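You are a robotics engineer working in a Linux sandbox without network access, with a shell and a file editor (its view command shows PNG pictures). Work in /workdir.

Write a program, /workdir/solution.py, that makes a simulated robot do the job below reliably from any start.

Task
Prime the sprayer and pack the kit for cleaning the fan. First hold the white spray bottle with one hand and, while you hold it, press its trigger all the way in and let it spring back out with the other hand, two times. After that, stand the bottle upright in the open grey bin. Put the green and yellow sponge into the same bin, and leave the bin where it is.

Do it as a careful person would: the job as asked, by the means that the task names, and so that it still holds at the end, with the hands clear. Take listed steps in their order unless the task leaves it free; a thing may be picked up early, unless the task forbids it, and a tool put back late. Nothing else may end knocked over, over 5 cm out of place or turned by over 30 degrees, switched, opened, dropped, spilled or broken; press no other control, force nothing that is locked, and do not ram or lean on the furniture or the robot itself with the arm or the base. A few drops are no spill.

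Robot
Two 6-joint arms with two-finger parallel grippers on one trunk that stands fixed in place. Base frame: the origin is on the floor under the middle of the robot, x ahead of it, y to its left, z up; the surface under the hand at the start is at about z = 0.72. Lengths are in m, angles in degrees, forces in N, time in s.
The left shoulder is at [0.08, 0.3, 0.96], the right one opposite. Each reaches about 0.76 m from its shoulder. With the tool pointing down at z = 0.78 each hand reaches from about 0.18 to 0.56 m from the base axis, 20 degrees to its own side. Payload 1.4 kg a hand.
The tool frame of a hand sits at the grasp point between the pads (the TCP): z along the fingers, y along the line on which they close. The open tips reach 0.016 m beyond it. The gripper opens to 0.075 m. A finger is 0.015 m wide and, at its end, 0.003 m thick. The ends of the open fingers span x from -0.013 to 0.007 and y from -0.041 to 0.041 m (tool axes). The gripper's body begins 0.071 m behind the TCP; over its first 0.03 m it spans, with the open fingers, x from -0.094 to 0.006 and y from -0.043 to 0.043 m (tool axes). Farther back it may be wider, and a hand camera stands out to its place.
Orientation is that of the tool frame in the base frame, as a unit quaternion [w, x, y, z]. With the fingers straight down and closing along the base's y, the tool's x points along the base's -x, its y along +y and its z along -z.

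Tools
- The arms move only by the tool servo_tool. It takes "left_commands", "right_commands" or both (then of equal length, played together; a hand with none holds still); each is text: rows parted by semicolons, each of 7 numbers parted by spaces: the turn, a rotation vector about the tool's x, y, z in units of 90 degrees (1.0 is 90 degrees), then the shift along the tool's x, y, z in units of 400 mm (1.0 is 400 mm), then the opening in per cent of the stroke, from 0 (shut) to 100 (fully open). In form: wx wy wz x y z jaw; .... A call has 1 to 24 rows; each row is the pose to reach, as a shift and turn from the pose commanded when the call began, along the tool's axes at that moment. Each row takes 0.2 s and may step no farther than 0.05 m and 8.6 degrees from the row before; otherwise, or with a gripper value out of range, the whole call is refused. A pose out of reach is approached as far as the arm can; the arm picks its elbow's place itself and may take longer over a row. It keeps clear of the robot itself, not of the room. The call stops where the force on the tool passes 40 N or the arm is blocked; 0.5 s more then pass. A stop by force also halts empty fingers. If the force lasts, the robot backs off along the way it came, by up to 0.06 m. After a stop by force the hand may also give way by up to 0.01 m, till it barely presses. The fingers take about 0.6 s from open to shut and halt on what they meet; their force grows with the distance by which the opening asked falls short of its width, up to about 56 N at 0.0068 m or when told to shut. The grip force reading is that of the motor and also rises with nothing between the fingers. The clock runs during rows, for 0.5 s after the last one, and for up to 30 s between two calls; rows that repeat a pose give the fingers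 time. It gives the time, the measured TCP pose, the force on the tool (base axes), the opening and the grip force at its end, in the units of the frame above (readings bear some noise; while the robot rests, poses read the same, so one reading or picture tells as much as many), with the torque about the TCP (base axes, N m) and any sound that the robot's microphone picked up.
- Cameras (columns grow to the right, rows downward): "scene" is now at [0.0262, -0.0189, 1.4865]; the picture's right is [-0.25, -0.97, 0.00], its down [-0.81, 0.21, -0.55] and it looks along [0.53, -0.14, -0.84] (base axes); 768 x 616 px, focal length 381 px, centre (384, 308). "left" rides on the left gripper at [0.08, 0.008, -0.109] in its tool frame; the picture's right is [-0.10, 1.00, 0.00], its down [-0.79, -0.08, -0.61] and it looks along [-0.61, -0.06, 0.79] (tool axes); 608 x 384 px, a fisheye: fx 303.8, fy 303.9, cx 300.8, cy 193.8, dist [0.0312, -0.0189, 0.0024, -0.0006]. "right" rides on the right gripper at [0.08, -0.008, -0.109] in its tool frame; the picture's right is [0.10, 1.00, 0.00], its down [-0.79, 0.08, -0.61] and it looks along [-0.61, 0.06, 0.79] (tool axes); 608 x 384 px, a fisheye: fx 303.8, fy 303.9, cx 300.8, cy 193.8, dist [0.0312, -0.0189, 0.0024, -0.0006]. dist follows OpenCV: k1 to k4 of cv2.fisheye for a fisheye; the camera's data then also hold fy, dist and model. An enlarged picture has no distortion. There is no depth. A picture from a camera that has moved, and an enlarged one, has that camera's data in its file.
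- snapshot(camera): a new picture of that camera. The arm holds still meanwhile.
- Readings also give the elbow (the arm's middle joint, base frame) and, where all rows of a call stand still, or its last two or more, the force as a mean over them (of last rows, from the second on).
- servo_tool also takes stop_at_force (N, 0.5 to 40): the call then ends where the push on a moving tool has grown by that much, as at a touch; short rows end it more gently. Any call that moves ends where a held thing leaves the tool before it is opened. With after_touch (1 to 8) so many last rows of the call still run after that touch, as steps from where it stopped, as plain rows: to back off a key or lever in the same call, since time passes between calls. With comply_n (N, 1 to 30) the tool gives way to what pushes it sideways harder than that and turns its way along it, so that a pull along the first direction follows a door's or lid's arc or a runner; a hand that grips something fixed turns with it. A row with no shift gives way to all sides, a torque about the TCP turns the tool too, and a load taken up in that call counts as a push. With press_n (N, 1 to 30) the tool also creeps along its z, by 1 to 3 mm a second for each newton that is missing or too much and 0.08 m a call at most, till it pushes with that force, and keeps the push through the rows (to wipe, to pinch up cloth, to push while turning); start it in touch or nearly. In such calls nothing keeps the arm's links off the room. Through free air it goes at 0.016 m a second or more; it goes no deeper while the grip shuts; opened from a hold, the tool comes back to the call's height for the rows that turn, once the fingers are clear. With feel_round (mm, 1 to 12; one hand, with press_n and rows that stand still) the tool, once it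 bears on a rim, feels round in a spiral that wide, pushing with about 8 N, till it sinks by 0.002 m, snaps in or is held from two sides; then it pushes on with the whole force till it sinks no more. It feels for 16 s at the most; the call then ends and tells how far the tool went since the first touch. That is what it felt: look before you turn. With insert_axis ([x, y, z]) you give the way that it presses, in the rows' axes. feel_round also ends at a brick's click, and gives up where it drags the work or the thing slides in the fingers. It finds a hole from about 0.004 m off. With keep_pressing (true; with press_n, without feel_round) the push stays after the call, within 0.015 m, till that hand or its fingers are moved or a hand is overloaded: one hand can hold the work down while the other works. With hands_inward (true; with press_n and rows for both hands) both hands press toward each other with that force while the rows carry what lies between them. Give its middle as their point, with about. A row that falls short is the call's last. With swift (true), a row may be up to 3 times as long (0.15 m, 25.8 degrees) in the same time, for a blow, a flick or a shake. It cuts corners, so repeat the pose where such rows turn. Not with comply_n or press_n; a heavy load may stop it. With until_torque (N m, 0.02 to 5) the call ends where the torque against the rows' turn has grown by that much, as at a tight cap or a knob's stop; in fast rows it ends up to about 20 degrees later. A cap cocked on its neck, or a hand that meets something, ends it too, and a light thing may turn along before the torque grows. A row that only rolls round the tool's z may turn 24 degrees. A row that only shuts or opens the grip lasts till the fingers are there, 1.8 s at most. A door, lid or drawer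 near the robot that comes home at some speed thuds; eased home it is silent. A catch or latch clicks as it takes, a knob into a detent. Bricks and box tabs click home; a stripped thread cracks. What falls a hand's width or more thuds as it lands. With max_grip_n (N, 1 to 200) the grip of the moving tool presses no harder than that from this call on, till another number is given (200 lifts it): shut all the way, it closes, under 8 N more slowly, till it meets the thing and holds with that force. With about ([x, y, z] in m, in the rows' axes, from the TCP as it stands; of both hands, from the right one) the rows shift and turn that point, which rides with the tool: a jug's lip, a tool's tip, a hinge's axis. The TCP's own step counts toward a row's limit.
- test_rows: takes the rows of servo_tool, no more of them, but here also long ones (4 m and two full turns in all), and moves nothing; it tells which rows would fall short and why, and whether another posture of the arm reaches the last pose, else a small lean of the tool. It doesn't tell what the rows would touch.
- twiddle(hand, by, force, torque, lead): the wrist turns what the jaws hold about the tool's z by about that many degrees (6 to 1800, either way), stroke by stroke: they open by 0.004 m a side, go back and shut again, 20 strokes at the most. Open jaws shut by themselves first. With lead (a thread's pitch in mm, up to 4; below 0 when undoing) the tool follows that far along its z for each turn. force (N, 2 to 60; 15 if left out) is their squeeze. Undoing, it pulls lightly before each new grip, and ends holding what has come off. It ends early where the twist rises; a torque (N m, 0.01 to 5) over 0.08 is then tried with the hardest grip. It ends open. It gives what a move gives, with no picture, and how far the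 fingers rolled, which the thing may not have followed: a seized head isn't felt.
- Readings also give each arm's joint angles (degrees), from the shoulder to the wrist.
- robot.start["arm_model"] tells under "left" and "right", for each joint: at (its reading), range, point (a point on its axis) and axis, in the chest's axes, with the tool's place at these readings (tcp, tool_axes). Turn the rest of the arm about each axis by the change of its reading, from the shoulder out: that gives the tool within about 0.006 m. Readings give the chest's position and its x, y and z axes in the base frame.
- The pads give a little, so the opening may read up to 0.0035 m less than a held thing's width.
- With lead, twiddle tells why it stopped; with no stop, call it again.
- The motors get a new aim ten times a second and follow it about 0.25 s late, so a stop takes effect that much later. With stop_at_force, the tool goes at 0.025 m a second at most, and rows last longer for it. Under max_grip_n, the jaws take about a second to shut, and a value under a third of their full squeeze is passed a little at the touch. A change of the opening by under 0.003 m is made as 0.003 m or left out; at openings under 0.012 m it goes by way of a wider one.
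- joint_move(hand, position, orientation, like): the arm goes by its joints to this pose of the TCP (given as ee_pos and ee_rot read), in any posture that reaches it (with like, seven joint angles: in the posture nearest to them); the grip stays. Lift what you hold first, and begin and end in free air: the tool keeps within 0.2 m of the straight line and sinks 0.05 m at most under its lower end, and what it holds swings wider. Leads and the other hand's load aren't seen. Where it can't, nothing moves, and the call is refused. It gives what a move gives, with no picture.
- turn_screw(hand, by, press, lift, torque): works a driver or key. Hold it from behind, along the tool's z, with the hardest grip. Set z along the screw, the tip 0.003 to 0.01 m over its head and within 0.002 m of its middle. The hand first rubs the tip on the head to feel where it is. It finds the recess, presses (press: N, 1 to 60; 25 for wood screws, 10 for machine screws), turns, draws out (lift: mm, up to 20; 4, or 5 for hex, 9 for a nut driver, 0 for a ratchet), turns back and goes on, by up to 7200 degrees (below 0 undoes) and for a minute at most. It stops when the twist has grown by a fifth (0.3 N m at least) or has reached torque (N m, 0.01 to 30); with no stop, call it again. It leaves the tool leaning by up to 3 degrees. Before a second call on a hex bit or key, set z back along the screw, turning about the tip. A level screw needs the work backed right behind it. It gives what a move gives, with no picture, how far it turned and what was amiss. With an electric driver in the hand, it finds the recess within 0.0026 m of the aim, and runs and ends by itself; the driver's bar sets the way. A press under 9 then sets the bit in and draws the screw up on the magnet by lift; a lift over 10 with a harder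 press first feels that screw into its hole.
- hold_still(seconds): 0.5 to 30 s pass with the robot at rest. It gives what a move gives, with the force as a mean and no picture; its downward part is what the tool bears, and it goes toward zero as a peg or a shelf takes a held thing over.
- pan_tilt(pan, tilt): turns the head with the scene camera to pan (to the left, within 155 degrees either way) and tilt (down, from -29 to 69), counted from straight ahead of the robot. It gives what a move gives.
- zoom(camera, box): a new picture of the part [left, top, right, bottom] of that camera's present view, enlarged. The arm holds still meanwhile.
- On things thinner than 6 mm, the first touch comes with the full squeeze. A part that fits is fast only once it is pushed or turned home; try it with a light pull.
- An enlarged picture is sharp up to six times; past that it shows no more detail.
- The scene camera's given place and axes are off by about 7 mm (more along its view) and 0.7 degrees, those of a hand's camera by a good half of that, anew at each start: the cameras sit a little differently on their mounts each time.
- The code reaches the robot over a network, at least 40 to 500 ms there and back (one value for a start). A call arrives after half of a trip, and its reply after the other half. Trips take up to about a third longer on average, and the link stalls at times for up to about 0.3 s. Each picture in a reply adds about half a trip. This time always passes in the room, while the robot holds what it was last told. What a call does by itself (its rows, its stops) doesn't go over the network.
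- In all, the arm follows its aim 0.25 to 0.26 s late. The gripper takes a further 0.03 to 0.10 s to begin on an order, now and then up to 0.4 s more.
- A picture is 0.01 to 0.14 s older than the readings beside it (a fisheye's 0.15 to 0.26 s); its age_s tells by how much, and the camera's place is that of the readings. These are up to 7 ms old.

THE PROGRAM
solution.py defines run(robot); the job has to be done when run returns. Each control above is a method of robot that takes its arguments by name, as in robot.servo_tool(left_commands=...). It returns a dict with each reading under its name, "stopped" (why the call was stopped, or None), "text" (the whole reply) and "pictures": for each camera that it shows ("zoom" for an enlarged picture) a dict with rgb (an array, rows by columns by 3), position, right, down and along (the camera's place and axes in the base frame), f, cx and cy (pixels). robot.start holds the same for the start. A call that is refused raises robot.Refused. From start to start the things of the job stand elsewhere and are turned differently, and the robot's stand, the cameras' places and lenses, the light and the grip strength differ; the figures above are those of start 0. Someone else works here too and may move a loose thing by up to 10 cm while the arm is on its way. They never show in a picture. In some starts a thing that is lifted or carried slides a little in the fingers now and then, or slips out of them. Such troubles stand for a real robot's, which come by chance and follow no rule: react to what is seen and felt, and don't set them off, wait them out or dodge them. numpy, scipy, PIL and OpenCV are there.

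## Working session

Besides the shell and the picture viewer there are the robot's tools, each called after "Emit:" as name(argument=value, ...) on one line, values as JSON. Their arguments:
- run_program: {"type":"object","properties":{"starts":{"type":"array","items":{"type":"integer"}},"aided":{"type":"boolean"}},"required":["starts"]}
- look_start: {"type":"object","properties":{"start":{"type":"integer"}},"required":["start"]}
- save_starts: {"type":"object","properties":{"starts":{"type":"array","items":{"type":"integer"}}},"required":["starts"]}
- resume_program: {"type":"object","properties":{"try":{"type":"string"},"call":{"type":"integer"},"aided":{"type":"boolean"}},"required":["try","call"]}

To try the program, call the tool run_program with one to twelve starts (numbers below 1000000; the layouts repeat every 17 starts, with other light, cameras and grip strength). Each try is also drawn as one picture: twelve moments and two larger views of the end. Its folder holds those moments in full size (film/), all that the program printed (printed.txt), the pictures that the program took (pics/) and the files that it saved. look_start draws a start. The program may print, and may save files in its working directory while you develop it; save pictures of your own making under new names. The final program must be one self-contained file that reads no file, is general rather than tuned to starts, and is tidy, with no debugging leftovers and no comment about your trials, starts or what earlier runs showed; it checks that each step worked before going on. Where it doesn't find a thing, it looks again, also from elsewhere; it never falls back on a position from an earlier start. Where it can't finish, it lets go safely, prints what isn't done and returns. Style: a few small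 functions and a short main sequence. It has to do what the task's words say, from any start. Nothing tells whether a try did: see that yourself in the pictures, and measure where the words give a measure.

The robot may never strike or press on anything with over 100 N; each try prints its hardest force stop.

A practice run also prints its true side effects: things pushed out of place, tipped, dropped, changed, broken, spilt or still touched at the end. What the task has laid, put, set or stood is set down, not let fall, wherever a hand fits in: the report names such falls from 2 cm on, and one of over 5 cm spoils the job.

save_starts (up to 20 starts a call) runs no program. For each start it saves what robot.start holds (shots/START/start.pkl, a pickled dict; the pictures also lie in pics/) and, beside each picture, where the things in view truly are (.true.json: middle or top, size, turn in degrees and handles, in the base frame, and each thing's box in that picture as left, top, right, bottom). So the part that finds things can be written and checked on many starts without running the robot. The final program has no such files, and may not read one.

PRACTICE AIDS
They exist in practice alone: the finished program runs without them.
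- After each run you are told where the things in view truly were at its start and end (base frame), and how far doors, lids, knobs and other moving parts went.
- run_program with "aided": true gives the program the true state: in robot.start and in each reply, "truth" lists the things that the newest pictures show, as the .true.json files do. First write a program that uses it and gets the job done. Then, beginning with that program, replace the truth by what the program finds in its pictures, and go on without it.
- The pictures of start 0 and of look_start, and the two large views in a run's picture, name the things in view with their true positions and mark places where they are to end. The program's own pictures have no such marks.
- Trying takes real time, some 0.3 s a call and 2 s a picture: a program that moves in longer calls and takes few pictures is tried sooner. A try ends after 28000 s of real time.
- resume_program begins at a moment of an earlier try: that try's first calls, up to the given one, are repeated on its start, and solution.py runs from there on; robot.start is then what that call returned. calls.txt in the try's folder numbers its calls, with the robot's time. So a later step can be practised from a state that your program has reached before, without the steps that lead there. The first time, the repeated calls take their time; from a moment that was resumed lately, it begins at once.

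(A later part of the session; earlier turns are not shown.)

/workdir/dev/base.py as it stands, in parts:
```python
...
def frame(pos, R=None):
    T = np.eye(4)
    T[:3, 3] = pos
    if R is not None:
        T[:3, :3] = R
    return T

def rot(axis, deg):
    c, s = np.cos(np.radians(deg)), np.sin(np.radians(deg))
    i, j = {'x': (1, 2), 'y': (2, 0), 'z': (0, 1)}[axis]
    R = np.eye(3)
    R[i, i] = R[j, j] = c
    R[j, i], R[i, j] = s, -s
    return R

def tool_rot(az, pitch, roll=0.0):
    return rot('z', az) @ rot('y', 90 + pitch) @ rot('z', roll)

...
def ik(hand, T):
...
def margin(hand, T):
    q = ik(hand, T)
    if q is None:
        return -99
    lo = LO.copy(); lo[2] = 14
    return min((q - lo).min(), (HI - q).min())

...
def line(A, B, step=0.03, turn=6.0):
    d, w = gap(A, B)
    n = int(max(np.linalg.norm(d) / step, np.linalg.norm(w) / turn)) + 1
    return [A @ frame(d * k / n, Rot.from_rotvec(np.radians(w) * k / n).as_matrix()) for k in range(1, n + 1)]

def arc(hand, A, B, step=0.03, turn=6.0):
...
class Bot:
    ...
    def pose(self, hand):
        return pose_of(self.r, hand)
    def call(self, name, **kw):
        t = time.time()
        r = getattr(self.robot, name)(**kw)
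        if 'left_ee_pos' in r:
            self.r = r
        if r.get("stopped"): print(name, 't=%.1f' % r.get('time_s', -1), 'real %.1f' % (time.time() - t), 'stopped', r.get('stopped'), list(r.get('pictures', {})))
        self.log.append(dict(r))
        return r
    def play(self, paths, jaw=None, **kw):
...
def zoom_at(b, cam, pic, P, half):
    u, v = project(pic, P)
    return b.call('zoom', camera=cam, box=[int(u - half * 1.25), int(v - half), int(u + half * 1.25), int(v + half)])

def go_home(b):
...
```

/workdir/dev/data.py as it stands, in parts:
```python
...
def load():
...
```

```bash
cd /workdir; cat dev/vis.py; cat dev/t5.py; cat dev/data.py; cat dev/mont.py; cat dev/ex3.py
```

```text
# ---------------------------------------------------------------- vision
TABLE = 0.72

def box(xs, ys, zs):
    return np.array([(x, y, z) for x in xs for y in ys for z in zs]) / 1000

def slab(profile, half):
    return np.array([(x, y, z) for x, z in profile for y in (-half, half)]) / 1000

def lathe(*rings, power=1.0):
    a = np.linspace(0, 2 * np.pi, 20, endpoint=False)
    c, s = (np.sign(f) * abs(f) ** power for f in (np.cos(a), np.sin(a)))
    return np.vstack([np.c_[rx * c, ry * s, z + 0 * a] for rx, ry, z in rings]) / 1000

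def split(axis, at, low, high):
    return dict(axis=axis, at=at / 1000, low=low, high=high)

def back_to_front(node, eye):
    if not isinstance(node, dict):
        return node
    far, near = ('low', 'high') if eye[node['axis']] > node['at'] else ('high', 'low')
    return back_to_front(node[far], eye) + back_to_front(node[near], eye)

BP = dict(cr=16.5, c0=205, c1=223, sr=11, nr=14, hw=14.5, nx=60, nw=8.5, n0=247.5, n1=264.5, hx=45, tw=6.5,
          a0=33, a1=41, k0=39.5, k1=47.5, kz=222, t0=38, t1=45, tz=200, hb=237, hf=245, tailx=-40, tailz=226, top=270)

def bottle_shape(pull=0.0, P=BP):
    g = type('G', (), P)
    pivot = np.array([0.038, 0, 0.248])
    trig = [((slab(p, g.tw) - pivot) @ rot('y', pull).T + pivot, 1) for p in (
        [(g.a0, 246), (g.a1, 246), (g.k1, g.kz), (g.k0, g.kz)], [(g.k0, g.kz), (g.k1, g.kz), (g.t1, g.tz), (g.t0, g.tz)])]
    column = split(2, g.c0, [(lathe((g.nr, g.nr, 190), (g.nr, g.nr, g.c0)), 0)],
                   split(2, g.c1, [(lathe((g.cr, g.cr, g.c0), (g.cr, g.cr, g.c1)), 1)], [(lathe((g.sr, g.sr, g.c1), (g.sr, g.sr, g.hb)), 1)]))
    head = split(0, g.hx, [(slab([(-20, g.hb), (15, g.hb), (g.hx, g.hf), (g.hx, g.top), (-20, g.top)], g.hw), 0)],
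                 [(box((g.hx, g.nx), (-g.nw, g.nw), (g.n0, g.n1)), 1)])
    tail = [(slab([(g.tailx, g.tailz + 3), (g.tailx + 4, g.tailz), (-20, g.hb), (-20, g.top), (-29, 263)], g.hw), 0)]
    return split(0, -20, tail, split(2, 240, split(0, 18, column, trig), head))

def ramp(v, lo, hi):
    return np.clip((v - lo) / (hi - lo), 0, 1)

def teal(rgb):
    r, g, b = np.moveaxis(rgb, -1, 0)
    return ramp((g - r) / (g + 8), 0.15, 0.35) * ramp((b + 2) / (g + 2), 0.72, 0.82) * ramp((b - r) / (b + 8), 0.1, 0.2)

class View:
    """A square, undistorted cut of a picture, centred on a point."""
    def __init__(self, pic, centre, half, n=160):
        self.eye, self.n = np.array(pic['position']), n
        z = centre - self.eye
        self.f = np.linalg.norm(z) * n / 2 / half
        z = z / np.linalg.norm(z)
        x = np.cross(pic['down'], z); x /= np.linalg.norm(x)
        self.R = np.c_[x, np.cross(z, x), z]
        grid = np.stack(np.meshgrid(np.arange(n), np.arange(n)), -1)
        uv = (project(pic, self.eye + self.rays(grid)) - 0.5).astype(np.float32)
        shrink = np.linalg.norm(uv[n // 2, n // 2 + 1] - uv[n // 2, n // 2])
        rgb = cv2.GaussianBlur(pic['rgb'].astype(np.float32), (0, 0), max(0.4 * shrink, 0.6))
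        self.rgb = cv2.remap(rgb, uv[..., 0], uv[..., 1], cv2.INTER_LINEAR)
        h, w = rgb.shape[:2]
        self.valid = ((uv >= 0) & (uv <= (w - 1, h - 1))).all(-1).astype(np.float32)
    def rays(self, uv):
        xy = (np.asarray(uv) - (self.n - 1) / 2) / self.f
        return np.concatenate([xy, np.ones_like(xy[..., :1])], -1) @ self.R.T
    def draw(self, shape, T, outline=False):
        im = np.zeros((3 * self.n, 3 * self.n), np.uint8)
        for pts, value in back_to_front(shape, (self.eye - T[:3, 3]) @ T[:3, :3]):
            P = (pts @ T[:3, :3].T + T[:3, 3] - self.eye) @ self.R
            uv = 3 * (self.f * P[:, :2] / np.maximum(P[:, 2:], 0.01) + self.n / 2) - 0.5
            cv2.fillConvexPoly(im, cv2.convexHull(np.round(uv * 16).astype(np.int32)), 255 if outline else int(255 * value), shift=4)
        return cv2.resize(im, (self.n, self.n), interpolation=cv2.INTER_AREA).astype(np.float32) / 255

def nudged(T, about, x):
    R = Rot.from_rotvec(np.radians(x[3:6])).as_matrix()
    return T @ frame(about + x[:3] - R @ about, R)

def descend(draw, seen, weight, spread, step, blurs=(4, 2, 1, 1)):
    """Gauss-Newton on the blurred difference between drawing and mask, with a prior on the parameters."""
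    x = np.zeros(len(spread))
    free = np.flatnonzero(spread)
    for blur in blurs:
        res = lambda x: np.r_[cv2.GaussianBlur((draw(x) - seen) * weight, (0, 0), blur).ravel(), 0.5 * x[free] / spread[free]]
        r = res(x)
        for _ in range(4):
            J = np.stack([(res(x + d) - res(x - d)) / (2 * d.sum()) for d in np.diag(step)[free]], 1)
            d = np.zeros_like(x)
            d[free] = -np.linalg.solve(J.T @ J, J.T @ r)
            trials = [(res(x + k * d), x + k * d) for k in (0.4, 1, 2)]
            r2, x2 = min(trials, key=lambda t: t[0] @ t[0])
            gain = 1 - (r2 @ r2) / (r @ r)
            if gain > 0:
                r, x = r2, x2
            if gain < 0.01:
                break
    return x

def overlay(view, drawn, k=3):
    im = cv2.resize(np.clip(255 * (view.rgb / 255) ** 0.7, 0, 255).astype(np.uint8), None, fx=k, fy=k, interpolation=cv2.INTER_CUBIC)
    m = (cv2.resize(drawn, None, fx=k, fy=k) > 0.5).astype(np.uint8)
    im[(m - cv2.erode(m, np.ones((3, 3)))) > 0] = (255, 0, 0)
    return im
exec(open('dev/base.py').read()); exec(open('dev/vis.py').read())
import sys; sys.path.insert(0,'dev'); import data
HEAD=np.array([0.015,0,0.23])
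def truth_T(t): 
    R=rot('z',t['yaw']+180); return frame(np.r_[t['centre'][:2],0.72]-R@[0.0055,0,0],R)
items=[]
for i,(pics,tr) in data.load().items():
    items.append((pics[1],truth_T(tr['spray bottle']),np.array([.03,.03,0,1,1,3.])))
L=pickle.load(open('runs/003_start3/log.pkl','rb'))
T3=frame([0.57,0.006,0.72],rot('z',97))@frame([-0.0055,0,0])
for r in L:
    for c,p in r.get('pictures',{}).items():
        if p['position'][2]<1.2: items.append((p,T3,np.array([.03,.03,.03,5,5,5.])))
step=np.array([.0007]*3+[1.]*3)
S=[]
for pic,T,sp in items:
    v=View(pic,(T@np.r_[HEAD,1])[:3],0.07,200); seen=teal(v.rgb)
    x=descend(lambda x:v.draw(bottle_shape(),nudged(T,HEAD,x)),seen,v.valid,sp,step,(16,8,4,2,1))
    T1=nudged(T,HEAD,x)
    w=cv2.dilate(v.draw(bottle_shape(),T1,True),np.ones((15,15)))*v.valid
    S.append([v,seen,w,T,sp,T1]); print(x.round(4))
keys=list(BP); P=dict(BP)
for it in range(4):
    def dr(x):
        sh=bottle_shape(0,{k:P[k]+d for k,d in zip(keys,x)})
        return np.hstack([s[0].draw(sh,s[5]) for s in S])
    sp=np.full(len(keys),0.7); sp[keys.index('top')]=0
    x=descend(dr,np.hstack([s[1] for s in S]),np.hstack([s[2] for s in S]),sp,np.full(len(keys),0.4),(1,))
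    P={k:round(float(P[k]+d),1) for k,d in zip(keys,x)}; print(P)
    sh=bottle_shape(0,P)
    for s in S:
        x=descend(lambda x:s[0].draw(sh,nudged(s[5],HEAD,x)),s[1],s[2],s[4],step,(1,)); s[5]=nudged(s[5],HEAD,x)
ims=[]
for s in S:
    d=s[0].draw(sh,s[5]); print(np.r_[gap(s[3]@frame(HEAD),s[5]@frame(HEAD))].round(4), (np.minimum(d,s[1])*s[2]).sum()/(np.maximum(d,s[1])*s[2]).sum())
    ims.append(overlay(s[0],d,2)[50:350,50:350])
ims=[ims[k] for k in (0,1,3,4,5,7,9,11,14,15,16,17)]
cv2.imwrite('tmp/a.png',np.vstack([np.hstack(ims[k:k+4]) for k in (0,4,8)])[...,::-1])
import pickle, glob, numpy as np
def load():
    D={}
    for d in ['runs/004_start2','runs/004_start6']+sorted(glob.glob('runs/005_start*')):
        L=pickle.load(open(d+'/log.pkl','rb'))
        pics=[list(r['pictures'].values())[0] for r in L if r.get('pictures')]
        tr={}
        for r in L:
            for t in r.get('truth',[]): tr[t['name']]=t
        D[int(d.split('start')[1])]=(pics,tr)
    return dict(sorted(D.items()))
import sys
from PIL import Image
def mont(files, out, cols=2, scale=1.0, flip=False):
    ims=[Image.open(f).convert('RGB') for f in files]
    ims=[i.resize((int(i.width*scale),int(i.height*scale)),Image.LANCZOS) for i in ims]
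    w=max(i.width for i in ims); h=max(i.height for i in ims)
    im=Image.new('RGB',(w*cols,h*((len(ims)+cols-1)//cols)))
    for j,i in enumerate(ims): im.paste(i,((j%cols)*w,(j//cols)*h))
    im.save(out)
if __name__=='__main__':
    mont(sys.argv[4:], sys.argv[1], int(sys.argv[2]), float(sys.argv[3]))

def run(robot):
    b = Bot(robot)
    go_home(b)
    b.call('pan_tilt', pan=0, tilt=45)
    pic = b.call('snapshot', camera='scene')['pictures']['scene']
    P = np.array([0.33, 0.0, 1.17])
    v = P - pic['position']; el = np.degrees(np.arctan2(-v[2], v[0]))
    for roll, jaw in ((el, 100), (el - 90, 100), (el - 90, 0)):
        T = frame(P, tool_rot(-85, 0, roll))
        print(ik('left', T), T[:3, :3].T @ v)
        b.play({'left': arc('left', b.pose('left'), T)}, jaw=jaw)
        b.call('hold_still', seconds=0.6)
        zoom_at(b, 'scene', pic, P + [0, 0.07, 0], 110)
    b.call('snapshot', camera='left')
    T = frame([0.43, 0.25, 0.9], tool_rot(0, 60))
    b.play({'left': arc('left', b.pose('left'), T)}, jaw=0)
    b.play({'left': line(b.pose('left'), frame([0.43, 0.25, 0.75], tool_rot(0, 60)))})
    for k in range(8):
        A = b.pose('left')
        b.play({'left': line(A, frame(A[:3, 3] - [0, 0, 0.006], A[:3, :3]), 0.004) })
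    pickle.dump(b.log, open('log.pkl', 'wb'))
```

View /workdir/start0/pics/000_scene.png

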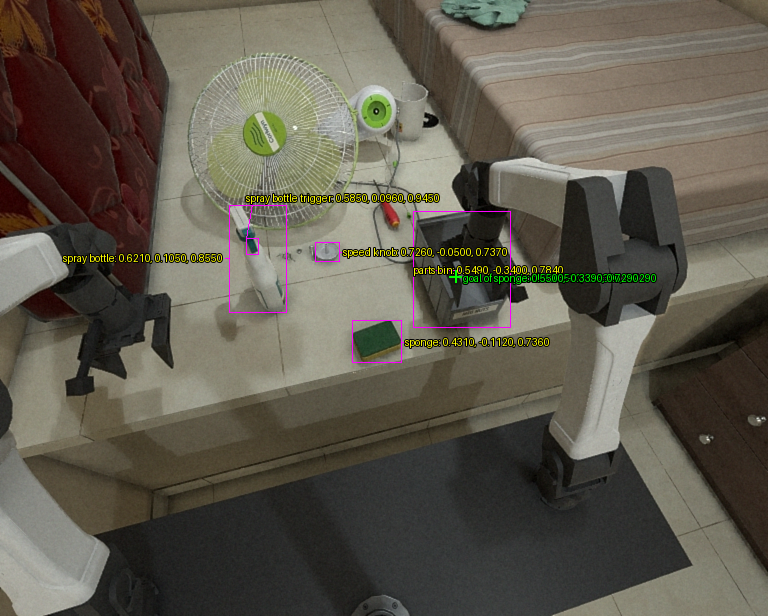

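```bash
cd /workdir; python3 - <<'E'
import json,glob
for s in range(17):
    tr={}
    for f in glob.glob(f'shots/{s}/pics/*.true.json'):
        for t in json.load(open(f))['things']: tr[t['name']]=t
    if s==0:
        for k,t in tr.items(): print(k,{a:b for a,b in t.items() if a not in('name','box')})
    def g(n):
        for k,t in tr.items():
            if n in k: return '%6.3f %6.3f %5.0f'%(t['centre'][0],t['centre'][1],t['yaw'])
        return '        none       '
    print('%2d'%s,'bottle',g('spray'),'| sponge',g('sponge'),'| bin',g('bin'))
E
```

```text
spray bottle {'centre': [0.621, 0.105, 0.855], 'size': [0.111, 0.058, 0.27], 'yaw': 15.0, 'tilt': 0, 'foot_top_z': [0.72, 0.99]}
spray bottle trigger {'centre': [0.585, 0.096, 0.945], 'handles': [[0.579, 0.094, 0.94]], 'moves': 'turns', 'axis': [0.26, -0.97, 0.0], 'pivot': [0.589, 0.097, 0.968], 'now': -0.0, 'shut_open': [0.0, 20.0]}
parts bin {'centre': [0.549, -0.34, 0.784], 'size': [0.15, 0.235, 0.125], 'yaw': -90.0, 'tilt': 1, 'foot_top_z': [0.72, 0.849], 'handles': [[0.434, -0.34, 0.785]]}
sponge {'centre': [0.431, -0.112, 0.736], 'corners': [[0.467, -0.152, 0.723], [0.454, -0.063, 0.749], [0.395, -0.072, 0.723], [0.408, -0.161, 0.723]], 'top_z': 0.752}
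speed knob {'centre': [0.726, -0.05, 0.737], 'size': [0.062, 0.062, 0.035], 'yaw': -50.0, 'tilt': 180, 'foot_top_z': [0.72, 0.755], 'handles': [[0.726, -0.05, 0.727]]}Traceback (most recent call last):
  File "<stdin>", line 12, in <module>
  File "<stdin>", line 10, in g
KeyError: 'yaw'
```

```bash
cd /workdir; cat > dev/layouts.py <<'E'
import json,glob,numpy as np
def layouts():
    L={}
    for s in range(17):
        tr={}
        for f in glob.glob(f'shots/{s}/pics/*.true.json'):
            for t in json.load(open(f))['things']: tr[t['name']]=t
        L[s]=tr
    return L
def sponge_yaw(t):
    c=np.array(t['corners'])[:,:2]
    e=[c[1]-c[0],c[2]-c[1]]
    e=max(e,key=np.linalg.norm)
    return (np.degrees(np.arctan2(e[1],e[0]))+90)%180-90
if __name__=='__main__':
    for s,tr in layouts().items():
        def g(n):
            t=tr.get(n)
            if t is None: return '        none       '
            y=t['yaw'] if 'yaw' in t else sponge_yaw(t)
            if n=='spray bottle': y=(y+360)%360-180
            return '%6.3f %6.3f %5.0f'%(t['centre'][0],t['centre'][1],y)
        print('%2d'%s,'bottle',g('spray bottle'),'| sponge',g('sponge'),'| bin',g('parts bin'), '| knob',g('speed knob'))
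E
python3 dev/layouts.py; cat runs/005_start3/printed.txt | tail -20
```

```text
 0 bottle  0.621  0.105  -165 | sponge  0.431 -0.112   -82 | bin  0.549 -0.340   -90 | knob  0.726 -0.050   -50
 1 bottle  0.550  0.149   -19 | sponge  0.524 -0.109   -45 | bin  0.549 -0.290   -90 | knob         none       
 2 bottle  0.370  0.361   -80 | sponge  0.310  0.106   -17 | bin  0.399 -0.140   -90 | knob  0.576  0.150   -50
 3 bottle  0.570  0.006    97 | sponge  0.471 -0.113   -61 | bin  0.549 -0.340   -90 | knob  0.726 -0.050   -50
 4 bottle  0.463  0.221   -94 | sponge  0.361  0.074    65 | bin  0.449 -0.240   -90 | knob  0.626  0.050   -50
 5 bottle  0.567  0.289  -153 | sponge  0.502  0.030    79 | bin  0.599 -0.190   -90 | knob         none       
 6 bottle  0.323  0.230  -166 | sponge  0.459  0.088   -89 | bin  0.449 -0.240   -90 | knob  0.626  0.050   -50
 7 bottle  0.547  0.263  -134 | sponge  0.545  0.121     4 | bin  0.549 -0.140   -90 | knob  0.726  0.150   -50
 8 bottle  0.511  0.343  -112 | sponge  0.352  0.034   -24 | bin  0.449 -0.190   -90 | knob  0.626  0.100   -50
 9 bottle  0.382  0.317   109 | sponge  0.370  0.018    29 | bin  0.449 -0.140   -90 | knob  0.626  0.150   -50
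10 bottle  0.490  0.332  -133 | sponge  0.491  0.002    45 | bin  0.549 -0.190   -90 | knob         none       
11 bottle  0.590  0.284   -45 | sponge  0.457 -0.015   -13 | bin  0.499 -0.240   -90 | knob  0.676  0.050   -50
12 bottle  0.489  0.132    73 | sponge  0.420 -0.036    68 | bin  0.499 -0.240   -90 | knob  0.676  0.050   -50
13 bottle  0.412  0.256   -48 | sponge  0.334 -0.118    69 | bin  0.449 -0.290   -90 | knob  0.626  0.000   -50
14 bottle  0.464  0.108  -134 | sponge  0.318 -0.081   -76 | bin  0.449 -0.240   -90 | knob  0.626  0.050   -50
15 bottle  0.470  0.154  -172 | sponge  0.469 -0.042   -12 | bin  0.449 -0.240   -90 | knob  0.626  0.050   -50
16 bottle  0.534  0.121    46 | sponge  0.375  0.022   -25 | bin  0.449 -0.290   -90 | knob  0.626  0.000   -50
    left at [0.2415 0.479  1.1009] err [-0.001  -0.0018 -0.0001] [0.3 0.2 0.3] F [1.3, 0.2, 3.1] w 0.075 0.1
    right at [ 0.2395 -0.48    1.1021] err [-0.0016 -0.0004 -0.0014] [-0.2  0.3 -0.2] F [1.4, 2.2, 0.9] w 0.075 0.0
```

```bash
cd /workdir; cat > dev/ex4.py <<'E'

def truth(b):
    r = b.call('snapshot', camera='scene')
    return {t['name']: t for t in r['truth']}, r['pictures']['scene']

def bottle_T(t):
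    R = rot('z', t['yaw'] + 180)
    return frame(np.r_[t['centre'][:2], t['foot_top_z'][0]] - R @ [0.0055, 0, 0], R)

def shifted(T, d):
    return frame(T[:3, 3] + d, T[:3, :3])

def run(robot):
    b = Bot(robot)
    go_home(b)
    b.call('pan_tilt', pan=5, tilt=56)
    tr, pic = truth(b)
    B = bottle_T(tr['spray bottle'])
    G = B @ frame([0, 0, 0.2135], tool_rot(0, 20))
    pre = G @ frame([0, 0, -0.09])
    print(margin('right', G), margin('right', pre))
    b.play({'right': arc('right', b.pose('right'), shifted(pre, [0, 0, 0.06]))})
    b.play({'right': line(b.pose('right'), pre)})
    b.play({'right': line(b.pose('right'), pre)})
    b.call('snapshot', camera='right')
    b.play({'right': line(b.pose('right'), G, 0.015)})
    b.play({'right': line(b.pose('right'), G, 0.015)})
    b.call('snapshot', camera='right')
    b.play({'right': [b.pose('right')] * 5}, jaw=0)
    b.call('snapshot', camera='right')
    tr, pic = truth(b); print(tr['spray bottle'])
    b.play({'right': line(b.pose('right'), shifted(G, [0, 0, 0.03]), 0.01)})
    S = frame([0.45, 0.05, 0.75], rot('z', 45))
    G = S @ frame([0, 0, 0.2135], tool_rot(0, 20))
    b.play({'right': line(b.pose('right'), G, 0.02, 4)})
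    b.play({'right': line(b.pose('right'), G, 0.02, 4)})
    b.call('snapshot', camera='right')
    tr, pic = truth(b); print(tr['spray bottle'])
    B = bottle_T(tr['spray bottle'])
    for roll in (90, -90):
        P = B @ frame([0.075, 0, 0.21], tool_rot(-90, 10, roll))
        print(roll, B[:3, :3].T @ P[:3, 0], ik('left', P))
        if (B[:3, :3].T @ P[:3, 0])[0] > 0: rl = roll
    # flat side (tool +x) faces the trigger means tool x = -nozzle
    for rl in (-rl,):
        at = lambda x, y=0: B @ frame([x, y, 0.21], tool_rot(-90, 10, rl))
        b.play({'left': arc('left', b.pose('left'), at(0.075, 0.08))}, jaw=0)
        b.call('snapshot', camera='left')
        b.play({'left': line(b.pose('left'), at(0.075))})
        b.play({'left': line(b.pose('left'), at(0.075))})
        for x in list(np.arange(0.06, 0.015, -0.006)) + [0.05, 0.075]:
            r = b.play({'left': line(b.pose('left'), at(x), 0.005)})
            r2 = b.call('snapshot', camera='left')
            t = {t['name']: t for t in r2['truth']}
            print('x %.3f' % x, 'trig', t.get('spray bottle trigger', {}).get('now'), 'right', r['right_ee_pos'], r['right_wrist_force'], t.get('spray bottle'))
            if abs(x - 0.036) < 0.001: zoom_at(b, 'scene', pic, (B @ [0, 0, 0.22, 1])[:3], 80)
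    pickle.dump(b.log, open('log.pkl', 'wb'))
E
cat dev/base.py dev/ex4.py > solution.py
```

```text
(no output)
```

Emit:
run_program(starts=[16], aided=true)

```text
start 16: the program ran to its end; ended at 57 s after 45 calls; force stops 0; side effects: spray trigger is still touched; picture: runs/007_start16/film.png
truly, at the start (base frame, m): spray bottle middle [0.534, 0.121, 0.855], turned -134.0 degrees; spray bottle trigger middle [0.559, 0.147, 0.945], turned to -0.0 degrees (shut 0.0, open 20.0); parts bin middle [0.449, -0.29, 0.784], turned -90.0 degrees; sponge middle [0.375, 0.022, 0.736]; cross-head screwdriver middle [0.775, -0.194, 0.733], turned 93.0 degrees; pivot nut middle [0.65, 0.071, 0.723], turned -70.0 degrees; pivot bolt middle [0.633, 0.039, 0.725], turned -93.0 degrees; mains cord middle [0.75, -0.229, 0.732]; speed knob middle [0.626, 0.0, 0.737], turned -50.0 degrees
truly, at the end (base frame, m): spray bottle middle [0.562, 0.148, 0.855], turned -146.0 degrees; spray bottle trigger middle [0.593, 0.169, 0.945], turned to -0.0 degrees (shut 0.0, open 20.0); parts bin middle [0.449, -0.29, 0.784], turned -90.0 degrees; sponge middle [0.375, 0.022, 0.736]; plate screw middle [0.635, 0.109, 0.722], turned -32.0 degrees; plate screw middle [0.649, 0.126, 0.722], turned 18.0 degrees; plate screw middle [0.645, 0.114, 0.722], turned 67.0 degrees; plate screw middle [0.624, 0.09, 0.722], turned 133.0 degrees; plate screw middle [0.645, 0.105, 0.722], turned 75.0 degrees; plate screw middle [0.64, 0.097, 0.722], turned 88.0 degrees; pivot nut middle [0.65, 0.071, 0.723], turned -70.0 degrees; pivot bolt middle [0.633, 0.039, 0.725], turned -93.0 degrees; speed knob middle [0.626, 0.0, 0.737], turned -50.0 degrees; front guard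 middle [0.843, 0.079, 0.93], turned 18.0 degrees; fan rotor middle [0.865, 0.078, 0.899], turned to 0.0 degrees (shut 0.0, open 360.0); wall fan middle [0.959, 0.051, 0.778], turned -162.0 degrees
truly, parts that move: spray bottle trigger turns from 0 (shut) to 20 (open) degrees: -0 at the start, -0 to -0 on the way, -0 at the end; fan rotor turns from 0 (shut) to 360 (open) degrees: 0 at the start, 0 to 0 on the way, 0 at the end; clamp screw turns from 0 (shut) to 1440 (open) degrees: 720 at the start, 720 to 720 on the way, 720 at the end
.0001] [ 0.1 -1.4  0.3] F [4.8, 1.8, -0.9] w 0.0 39.3
x 0.048 trig -0.0 right [0.4504, 0.0506, 0.9591] [4.0, 1.8, -0.1] {'name': 'spray bottle', 'centre': [0.528, 0.116, 0.855], 'size': [0.111, 0.058, 0.27], 'yaw': -138.0, 'tilt': 0, 'foot_top_z': [0.72, 0.99]}
    left at [0.5577 0.1425 0.9338] err [-0.0033 -0.0038 -0.0005] [ 0.6 -0.8  0.4] F [4.9, 2.2, -1.8] w 0.0 39.7
x 0.042 trig -0.0 right [0.4504, 0.0506, 0.9591] [2.9, 1.5, -0.4] {'name': 'spray bottle', 'centre': [0.524, 0.113, 0.856], 'size': [0.111, 0.058, 0.27], 'yaw': -138.0, 'tilt': 2, 'foot_top_z': [0.719, 0.993]}
    left at [0.5519 0.1373 0.9361] err [-0.0015 -0.006  -0.0009] [ 0.7 -0.2  0.7] F [5.2, 1.3, -1.7] w 0.0 39.6
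x 0.036 trig -0.0 right [0.4503, 0.0506, 0.9591] [3.3, 1.6, -0.9] {'name': 'spray bottle', 'centre': [0.521, 0.11, 0.857], 'size': [0.111, 0.058, 0.27], 'yaw': -138.0, 'tilt': 4, 'foot_top_z': [0.719, 0.996]}
    left at [0.5461 0.132  0.9342] err [ 0.0003 -0.0042 -0.0005] [ 0.7 -0.1  0.1] F [2.2, 2.2, 3.0] w 0.0 40.4
x 0.030 trig -0.0 right [0.4503, 0.0505, 0.9591] [2.6, 1.5, 0.5] {'name': 'spray bottle', 'centre': [0.517, 0.106, 0.859], 'size': [0.111, 0.058, 0.27], 'yaw': -138.0, 'tilt': 6, 'foot_top_z': [0.719, 0.999]}
    left at [0.5423 0.1291 0.9301] err [-0.0009 -0.0001 -0.0002] [ 0.1  0.2 -0.3] F [4.6, 0.9, 0.2] w 0.0 39.7
x 0.024 trig -0.0 right [0.4502, 0.0505, 0.9591] [2.0, 1.9, -0.2] {'name': 'spray bottle', 'centre': [0.515, 0.104, 0.859], 'size': [0.111, 0.058, 0.27], 'yaw': -138.0, 'tilt': 7, 'foot_top_z': [0.718, 1.0]}
    left at [0.5311 0.1209 0.9206] err [0.0069 0.0095 0.0001] [-1.6  0.5 -1.1] F [3.1, 1.3, 0.2] w 0.0 39.7
x 0.018 trig -0.0 right [0.4502, 0.0505, 0.9591] [2.8, 1.8, -1.0] {'name': 'spray bottle', 'centre': [0.524, 0.11, 0.857], 'size': [0.111, 0.058, 0.27], 'yaw': -138.0, 'tilt': 3, 'foot_top_z': [0.719, 0.995]}
    left at [0.5479 0.1356 0.9168] err [0.0166 0.0132 0.0011] [-2.5  2.4 -2.1] F [-5.0, -1.0, -0.9] w 0.0 39.9
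x 0.050 trig -0.0 right [0.4501, 0.0505, 0.9591] [2.6, 1.5, -0.5] {'name': 'spray bottle', 'centre': [0.533, 0.121, 0.855], 'size': [0.111, 0.058, 0.27], 'yaw': -148.0, 'tilt': 0, 'foot_top_z': [0.72, 0.99]}
    left at [0.577  0.1632 0.9173] err [ 0.0015  0.0129 -0.    ] [-1.7  0.3 -1.9] F [-5.3, -1.1, -3.8] w 0.0 39.6
x 0.075 trig -0.0 right [0.45, 0.0505, 0.9591] [2.6, 2.1, -0.4] {'name': 'spray bottle', 'centre': [0.562, 0.148, 0.855], 'size': [0.111, 0.058, 0.27], 'yaw': -146.0, 'tilt': 0, 'foot_top_z': [0.72, 0.99]}
```

```bash
cd /workdir; head -30 runs/007_start16/printed.txt | cut -c1-220; ls runs/007_start16/pics | grep png | head -30
```

```text
    left at [0.2396 0.4795 1.1006] err [-0.0002 -0.0001 -0.0009] [0.1 0.3 0.1] F [2.9, -1.4, 1.6] w 0.075 0.2
    right at [ 0.2396 -0.4798  1.101 ] err [-0.0007 -0.0001 -0.0009] [ 0.1  0.3 -0. ] F [2.0, 1.1, 2.8] w 0.075 0.1
69.60449568095297 63.393239444313124
    right at [0.4693 0.0519 1.0207] err [ 0.0049 -0.0015 -0.0031] [ 0.3  0.5 -0.2] F [-6.2, -4.7, -2.1] w 0.075 0.1
    right at [0.4757 0.0594 0.972 ] err [-0.0091 -0.0009  0.0023] [ 0.3 -0.9 -0.3] F [1.9, 1.2, 3.4] w 0.075 0.0
    right at [0.472  0.0574 0.9649] err [-0.001   0.0004  0.001 ] [-0.1 -0.2 -0.1] F [2.1, 1.9, 1.4] w 0.075 0.1
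    right at [0.5279 0.1146 0.931 ] err [ 0.0035 -0.0001 -0.0023] [-0.6 -0.  -0.2] F [-7.8, -7.0, 1.4] w 0.075 0.0
    right at [0.5293 0.1173 0.9329] err [ 0.0007  0.0008 -0.0002] [ 0.1 -0.2  0.3] F [-3.0, -3.9, 0.8] w 0.075 0.0
    right at [0.5313 0.117  0.9344] err [-0.0018 -0.0016  0.0006] [ 0.3  0.1 -0.2] F [-2.9, -4.2, 0.2] w 0.033 52.0
{'name': 'spray bottle', 'centre': [0.532, 0.122, 0.855], 'size': [0.111, 0.058, 0.27], 'yaw': -135.0, 'tilt': 1, 'foot_top_z': [0.72, 0.991]}
    right at [0.5305 0.1142 0.936 ] err [ 0.0265 -0.0022  0.0077] [0.6 2.6 0. ] F [0.0, 0.0, -3.6] w 0.0329 51.7
servo_tool t=28.2 real 0.9 stopped stopped in row 5 (right hand): the held thing left the tool; the commanded pose is now the measured one []
    right at [0.4743 0.0701 0.9681] err [-0.0151 -0.003   0.0279] [-0.5 -0.4  0. ] F [0.1, 0.5, -0.9] w 0.0 38.3
    right at [0.4511 0.0507 0.9593] err [ 0.0035 -0.0003  0.0026] [-0.2  0.6 -0. ] F [4.7, 4.0, -0.6] w 0.0 37.7
{'name': 'spray bottle', 'centre': [0.528, 0.116, 0.855], 'size': [0.111, 0.058, 0.27], 'yaw': -138.0, 'tilt': 0, 'foot_top_z': [0.72, 0.99]}
90 [ 1. -0. -0.] [ -6.8347  32.7543 125.8671 -55.4389 -40.4086  98.6334]
-90 [-1.  0. -0.] [  1.7663  41.3923 107.7962 -43.9193 -48.7481 -78.4017]
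    left at [0.5256 0.2259 0.9309] err [-0.0023 -0.0003 -0.0034] [-0.2 -0.6  0. ] F [-5.0, -0.4, 2.6] w 0.0 39.9
    left at [0.579  0.1597 0.9318] err [ 0.0024 -0.0021  0.0013] [0.5 0.5 0.3] F [-5.5, -0.1, 2.2] w 0.0 39.9
    left at [0.5788 0.1618 0.927 ] err [0.0011 0.003  0.0005] [-0.3  0.4 -0.4] F [-3.9, 0.3, 2.3] w 0.0 39.7
    left at [0.5701 0.1535 0.9224] err [-0.0019  0.0074  0.0016] [-0.8  0.2 -0.6] F [2.4, 0.3, -1.6] w 0.0 39.6
x 0.060 trig -0.0 right [0.4506, 0.0507, 0.959] [3.2, 2.7, 0.7] {'name': 'spray bottle', 'centre': [0.528, 0.116, 0.855], 'size': [0.111, 0.058, 0.27], 'yaw': -138.0, 'tilt': 0, 'foot_top_z': [0.72, 0.99]}
    left at [0.5649 0.149  0.9312] err [-0.001  -0.0012 -0.    ] [ 0.2 -0.3  0.3] F [7.4, 0.8, -4.4] w 0.0 40.2
x 0.054 trig -0.0 right [0.4505, 0.0506, 0.9591] [3.0, 1.3, -1.1] {'name': 'spray bottle', 'centre': [0.528, 0.116, 0.855], 'size': [0.111, 0.058, 0.27], 'yaw': -138.0, 'tilt': 0, 'foot_top_z': [0.72, 0.99]}
    left at [0.5637 0.1481 0.9308] err [-0.0055 -0.0008 -0.0001] [ 0.1 -1.4  0.3] F [4.8, 1.8, -0.9] w 0.0 39.3
x 0.048 trig -0.0 right [0.4504, 0.0506, 0.9591] [4.0, 1.8, -0.1] {'name': 'spray bottle', 'centre': [0.528, 0.116, 0.855], 'size': [0.111, 0.058, 0.27], 'yaw': -138.0, 'tilt': 0, 'foot_top_z': [0.72, 0.99]}
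    left at [0.5577 0.1425 0.9338] err [-0.0033 -0.0038 -0.0005] [ 0.6 -0.8  0.4] F [4.9, 2.2, -1.8] w 0.0 39.7
x 0.042 trig -0.0 right [0.4504, 0.0506, 0.9591] [2.9, 1.5, -0.4] {'name': 'spray bottle', 'centre': [0.524, 0.113, 0.856], 'size': [0.111, 0.058, 0.27], 'yaw': -138.0, 'tilt': 2, 'foot_top_z': [0.719, 0.993]}
    left at [0.5519 0.1373 0.9361] err [-0.0015 -0.006  -0.0009] [ 0.7 -0.2  0.7] F [5.2, 1.3, -1.7] w 0.0 39.6
x 0.036 trig -0.0 right [0.4503, 0.0506, 0.9591] [3.3, 1.6, -0.9] {'name': 'spray bottle', 'centre': [0.521, 0.11, 0.857], 'size': [0.111, 0.058, 0.27], 'yaw': -138.0, 'tilt': 4, 'foot_top_z': [0.719, 0.996]}
000_left.png
000_right.png
000_scene.png
005_scene.png
011_right.png
015_right.png
017_right.png
018_scene.png
022_right.png
023_scene.png
025_left.png
030_left.png
032_left.png
035_left.png
037_left.png
039_left.png
040_zoom.png
043_left.png
045_left.png
047_left.png
050_left.png
052_left.png
```

View /workdir/runs/007_start16/film.png

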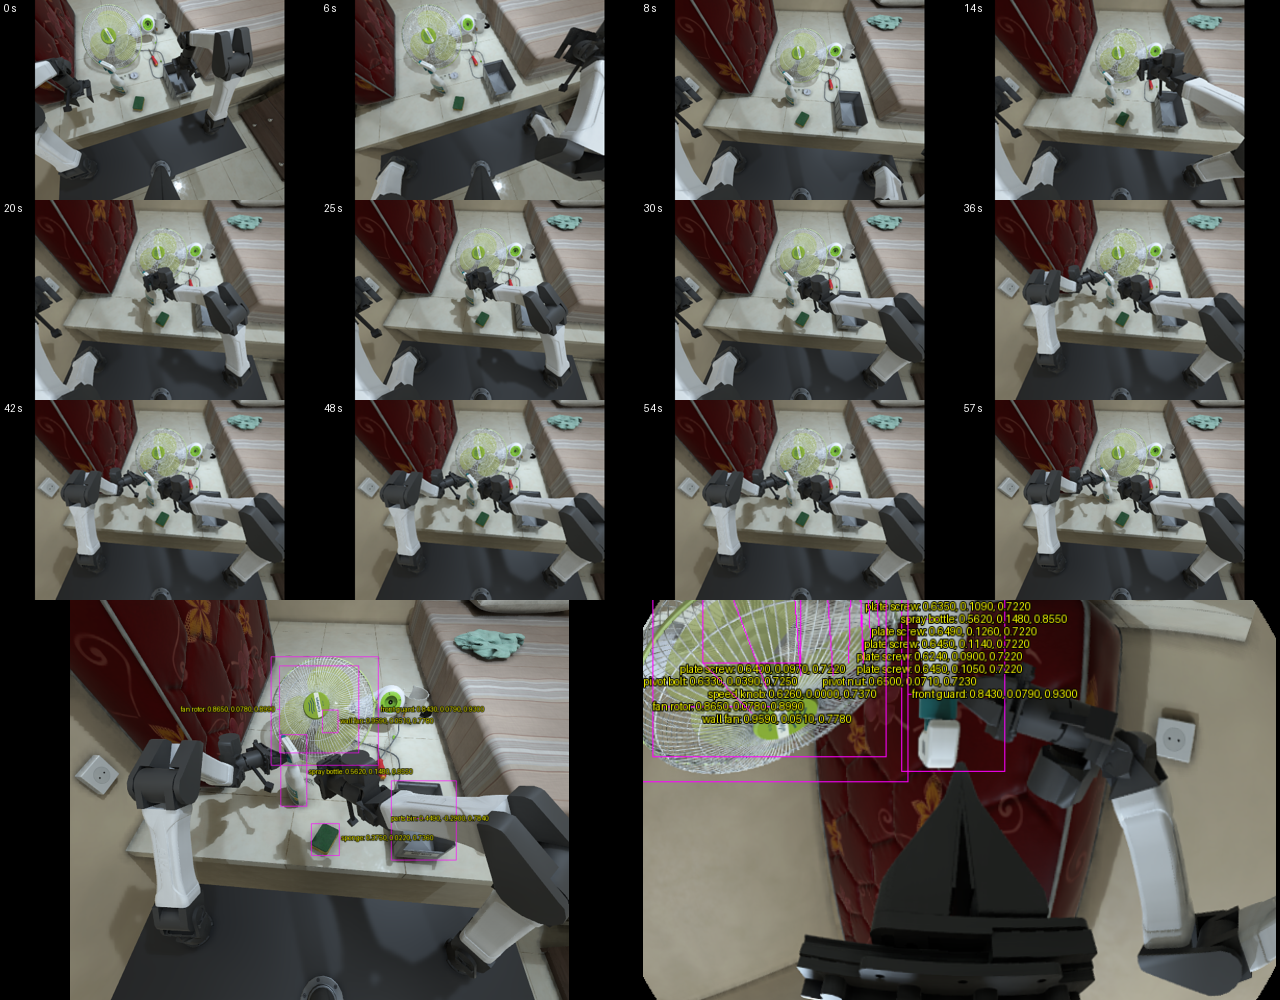

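```bash
cd /workdir; P=runs/007_start16/pics; python3 dev/mont.py tmp/a.png 2 1 $P/011_right.png $P/015_right.png $P/017_right.png $P/025_left.png $P/035_left.png $P/040_zoom.png; cat runs/007_start16/calls.txt | cut -c1-200 | head -24
```

```text
1 5.5 s servo_tool
2 6.6 s servo_tool
3 8.1 s pan_tilt
4 8.4 s snapshot
5 14.1 s servo_tool
6 15.9 s servo_tool
7 17.1 s servo_tool
8 18.1 s servo_tool
9 18.4 s snapshot
10 20.4 s servo_tool
11 21.4 s servo_tool
12 21.6 s snapshot
13 23.9 s servo_tool
14 24.3 s snapshot
15 24.6 s snapshot
16 26.1 s servo_tool
17 28.2 s servo_tool
18 29.4 s servo_tool
19 29.6 s snapshot
20 29.9 s snapshot
21 34.6 s servo_tool
22 34.9 s snapshot
23 36.4 s servo_tool
24 37.4 s servo_tool
```

View /workdir/tmp/a.png

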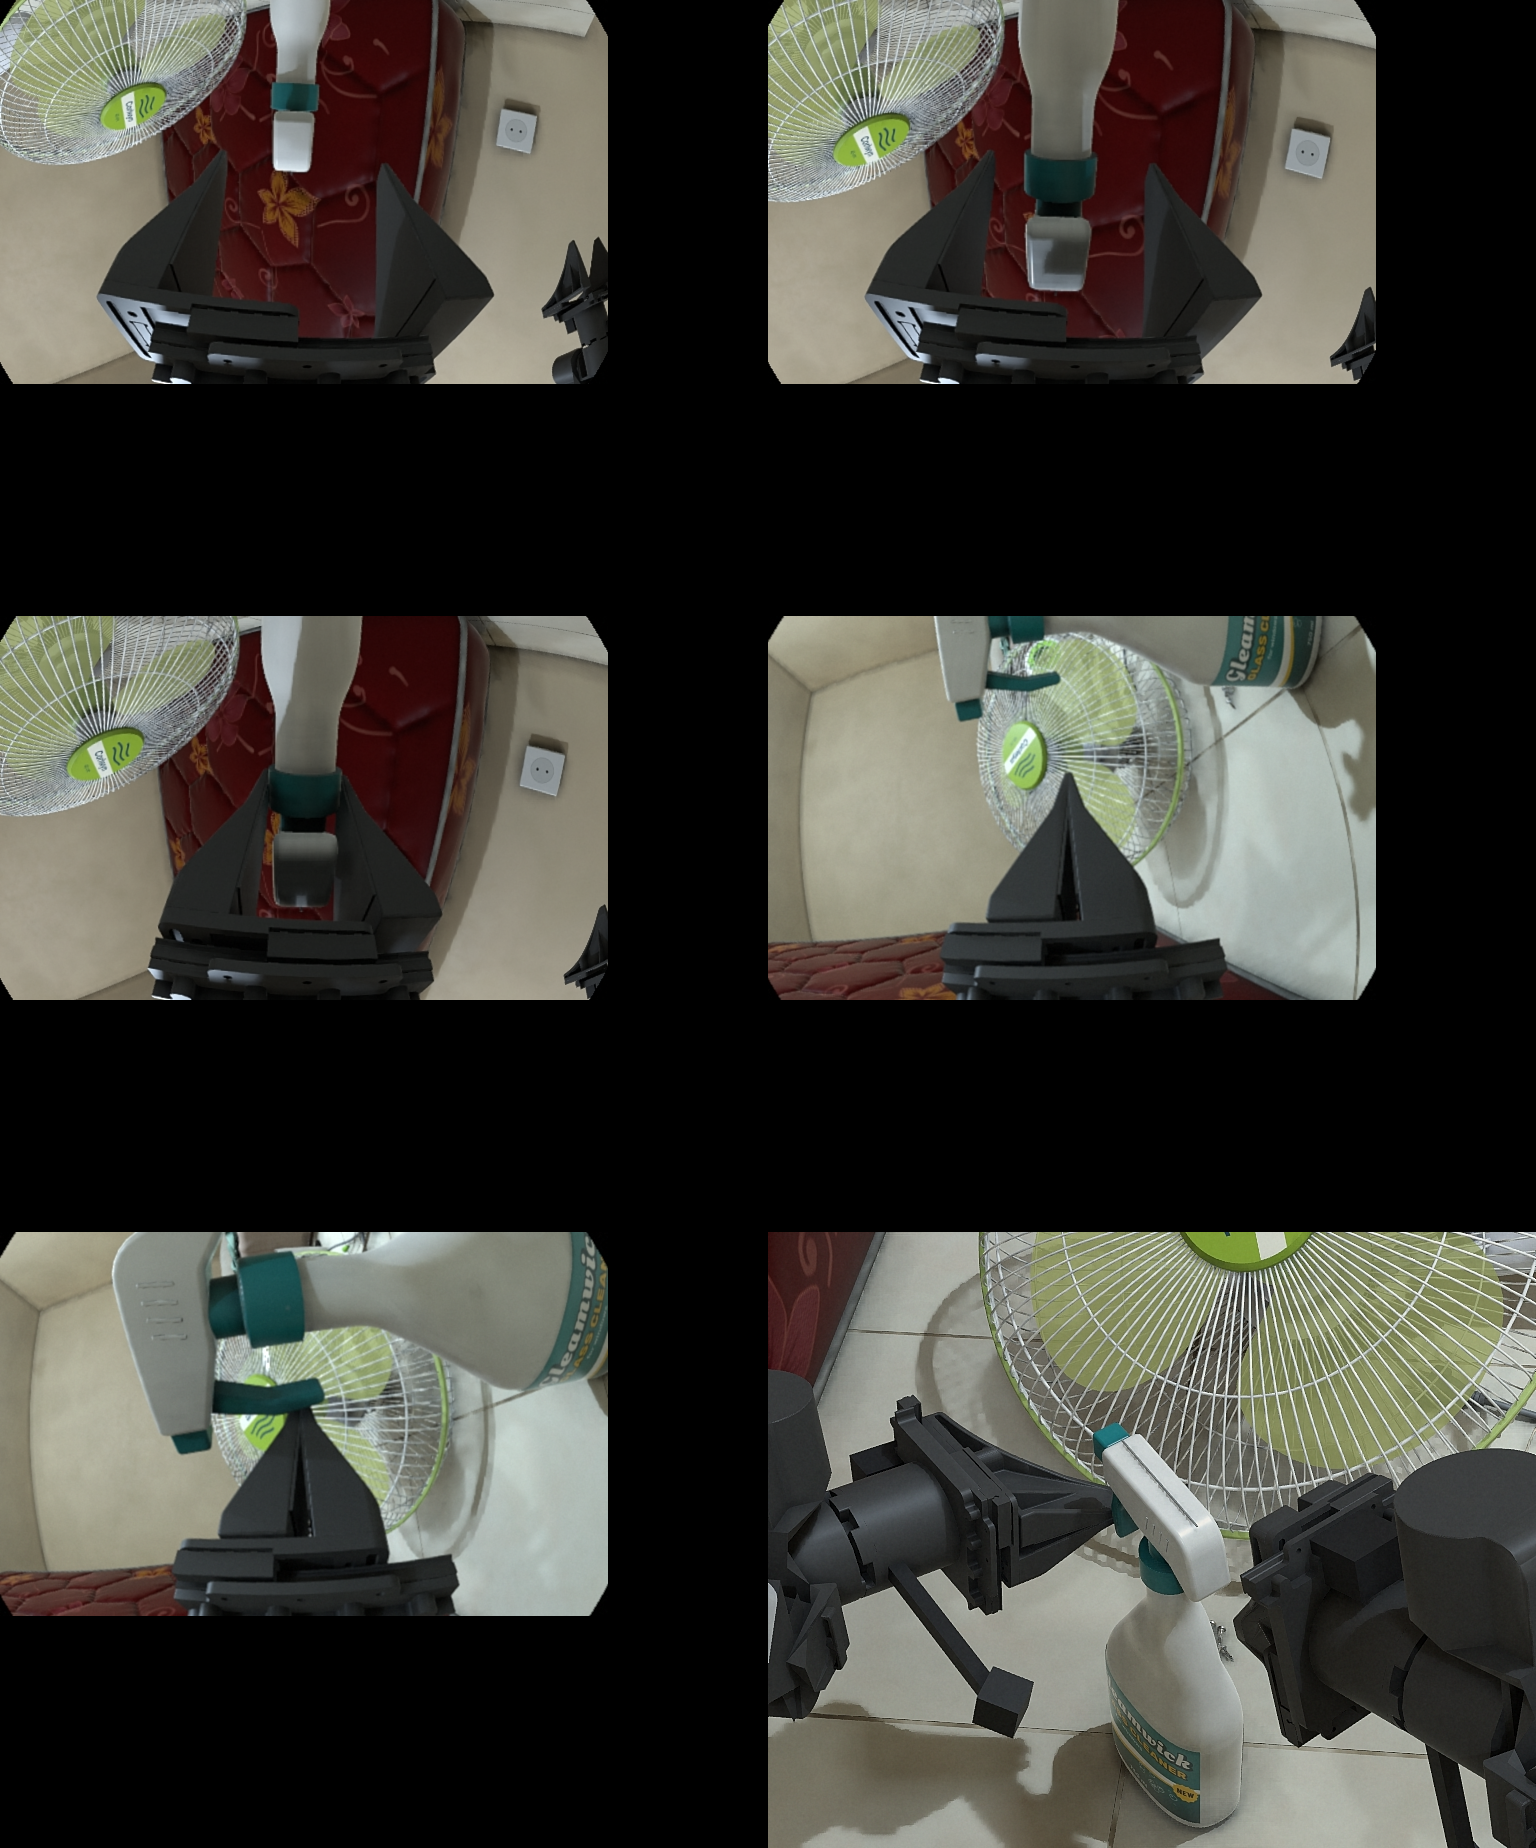

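```bash
cd /workdir; python3 - <<'E'
s=open('dev/ex4.py').read()
open('dev/exh.py','w').write(s[:s.index('def run')])
E
cat > dev/ex5.py <<'E'
def run(robot):
    b = Bot(robot)
    b.call('hold_still', seconds=0.5)
    b.jaw['right'] = 0
    for k in range(10):
        A = b.pose('right')
        r = b.play({'right': line(A, shifted(A, [0, 0, 0.008]), 0.004)})
        r2 = b.call('snapshot', camera='right')
        t = {t['name']: t for t in r2['truth']}.get('spray bottle')
        print(t and (t['centre'], t['foot_top_z'], t['tilt']))
        if r['stopped']: print(r['text']); break
E
cat dev/base.py dev/exh.py dev/ex5.py > solution.py
```

```text
(no output)
```

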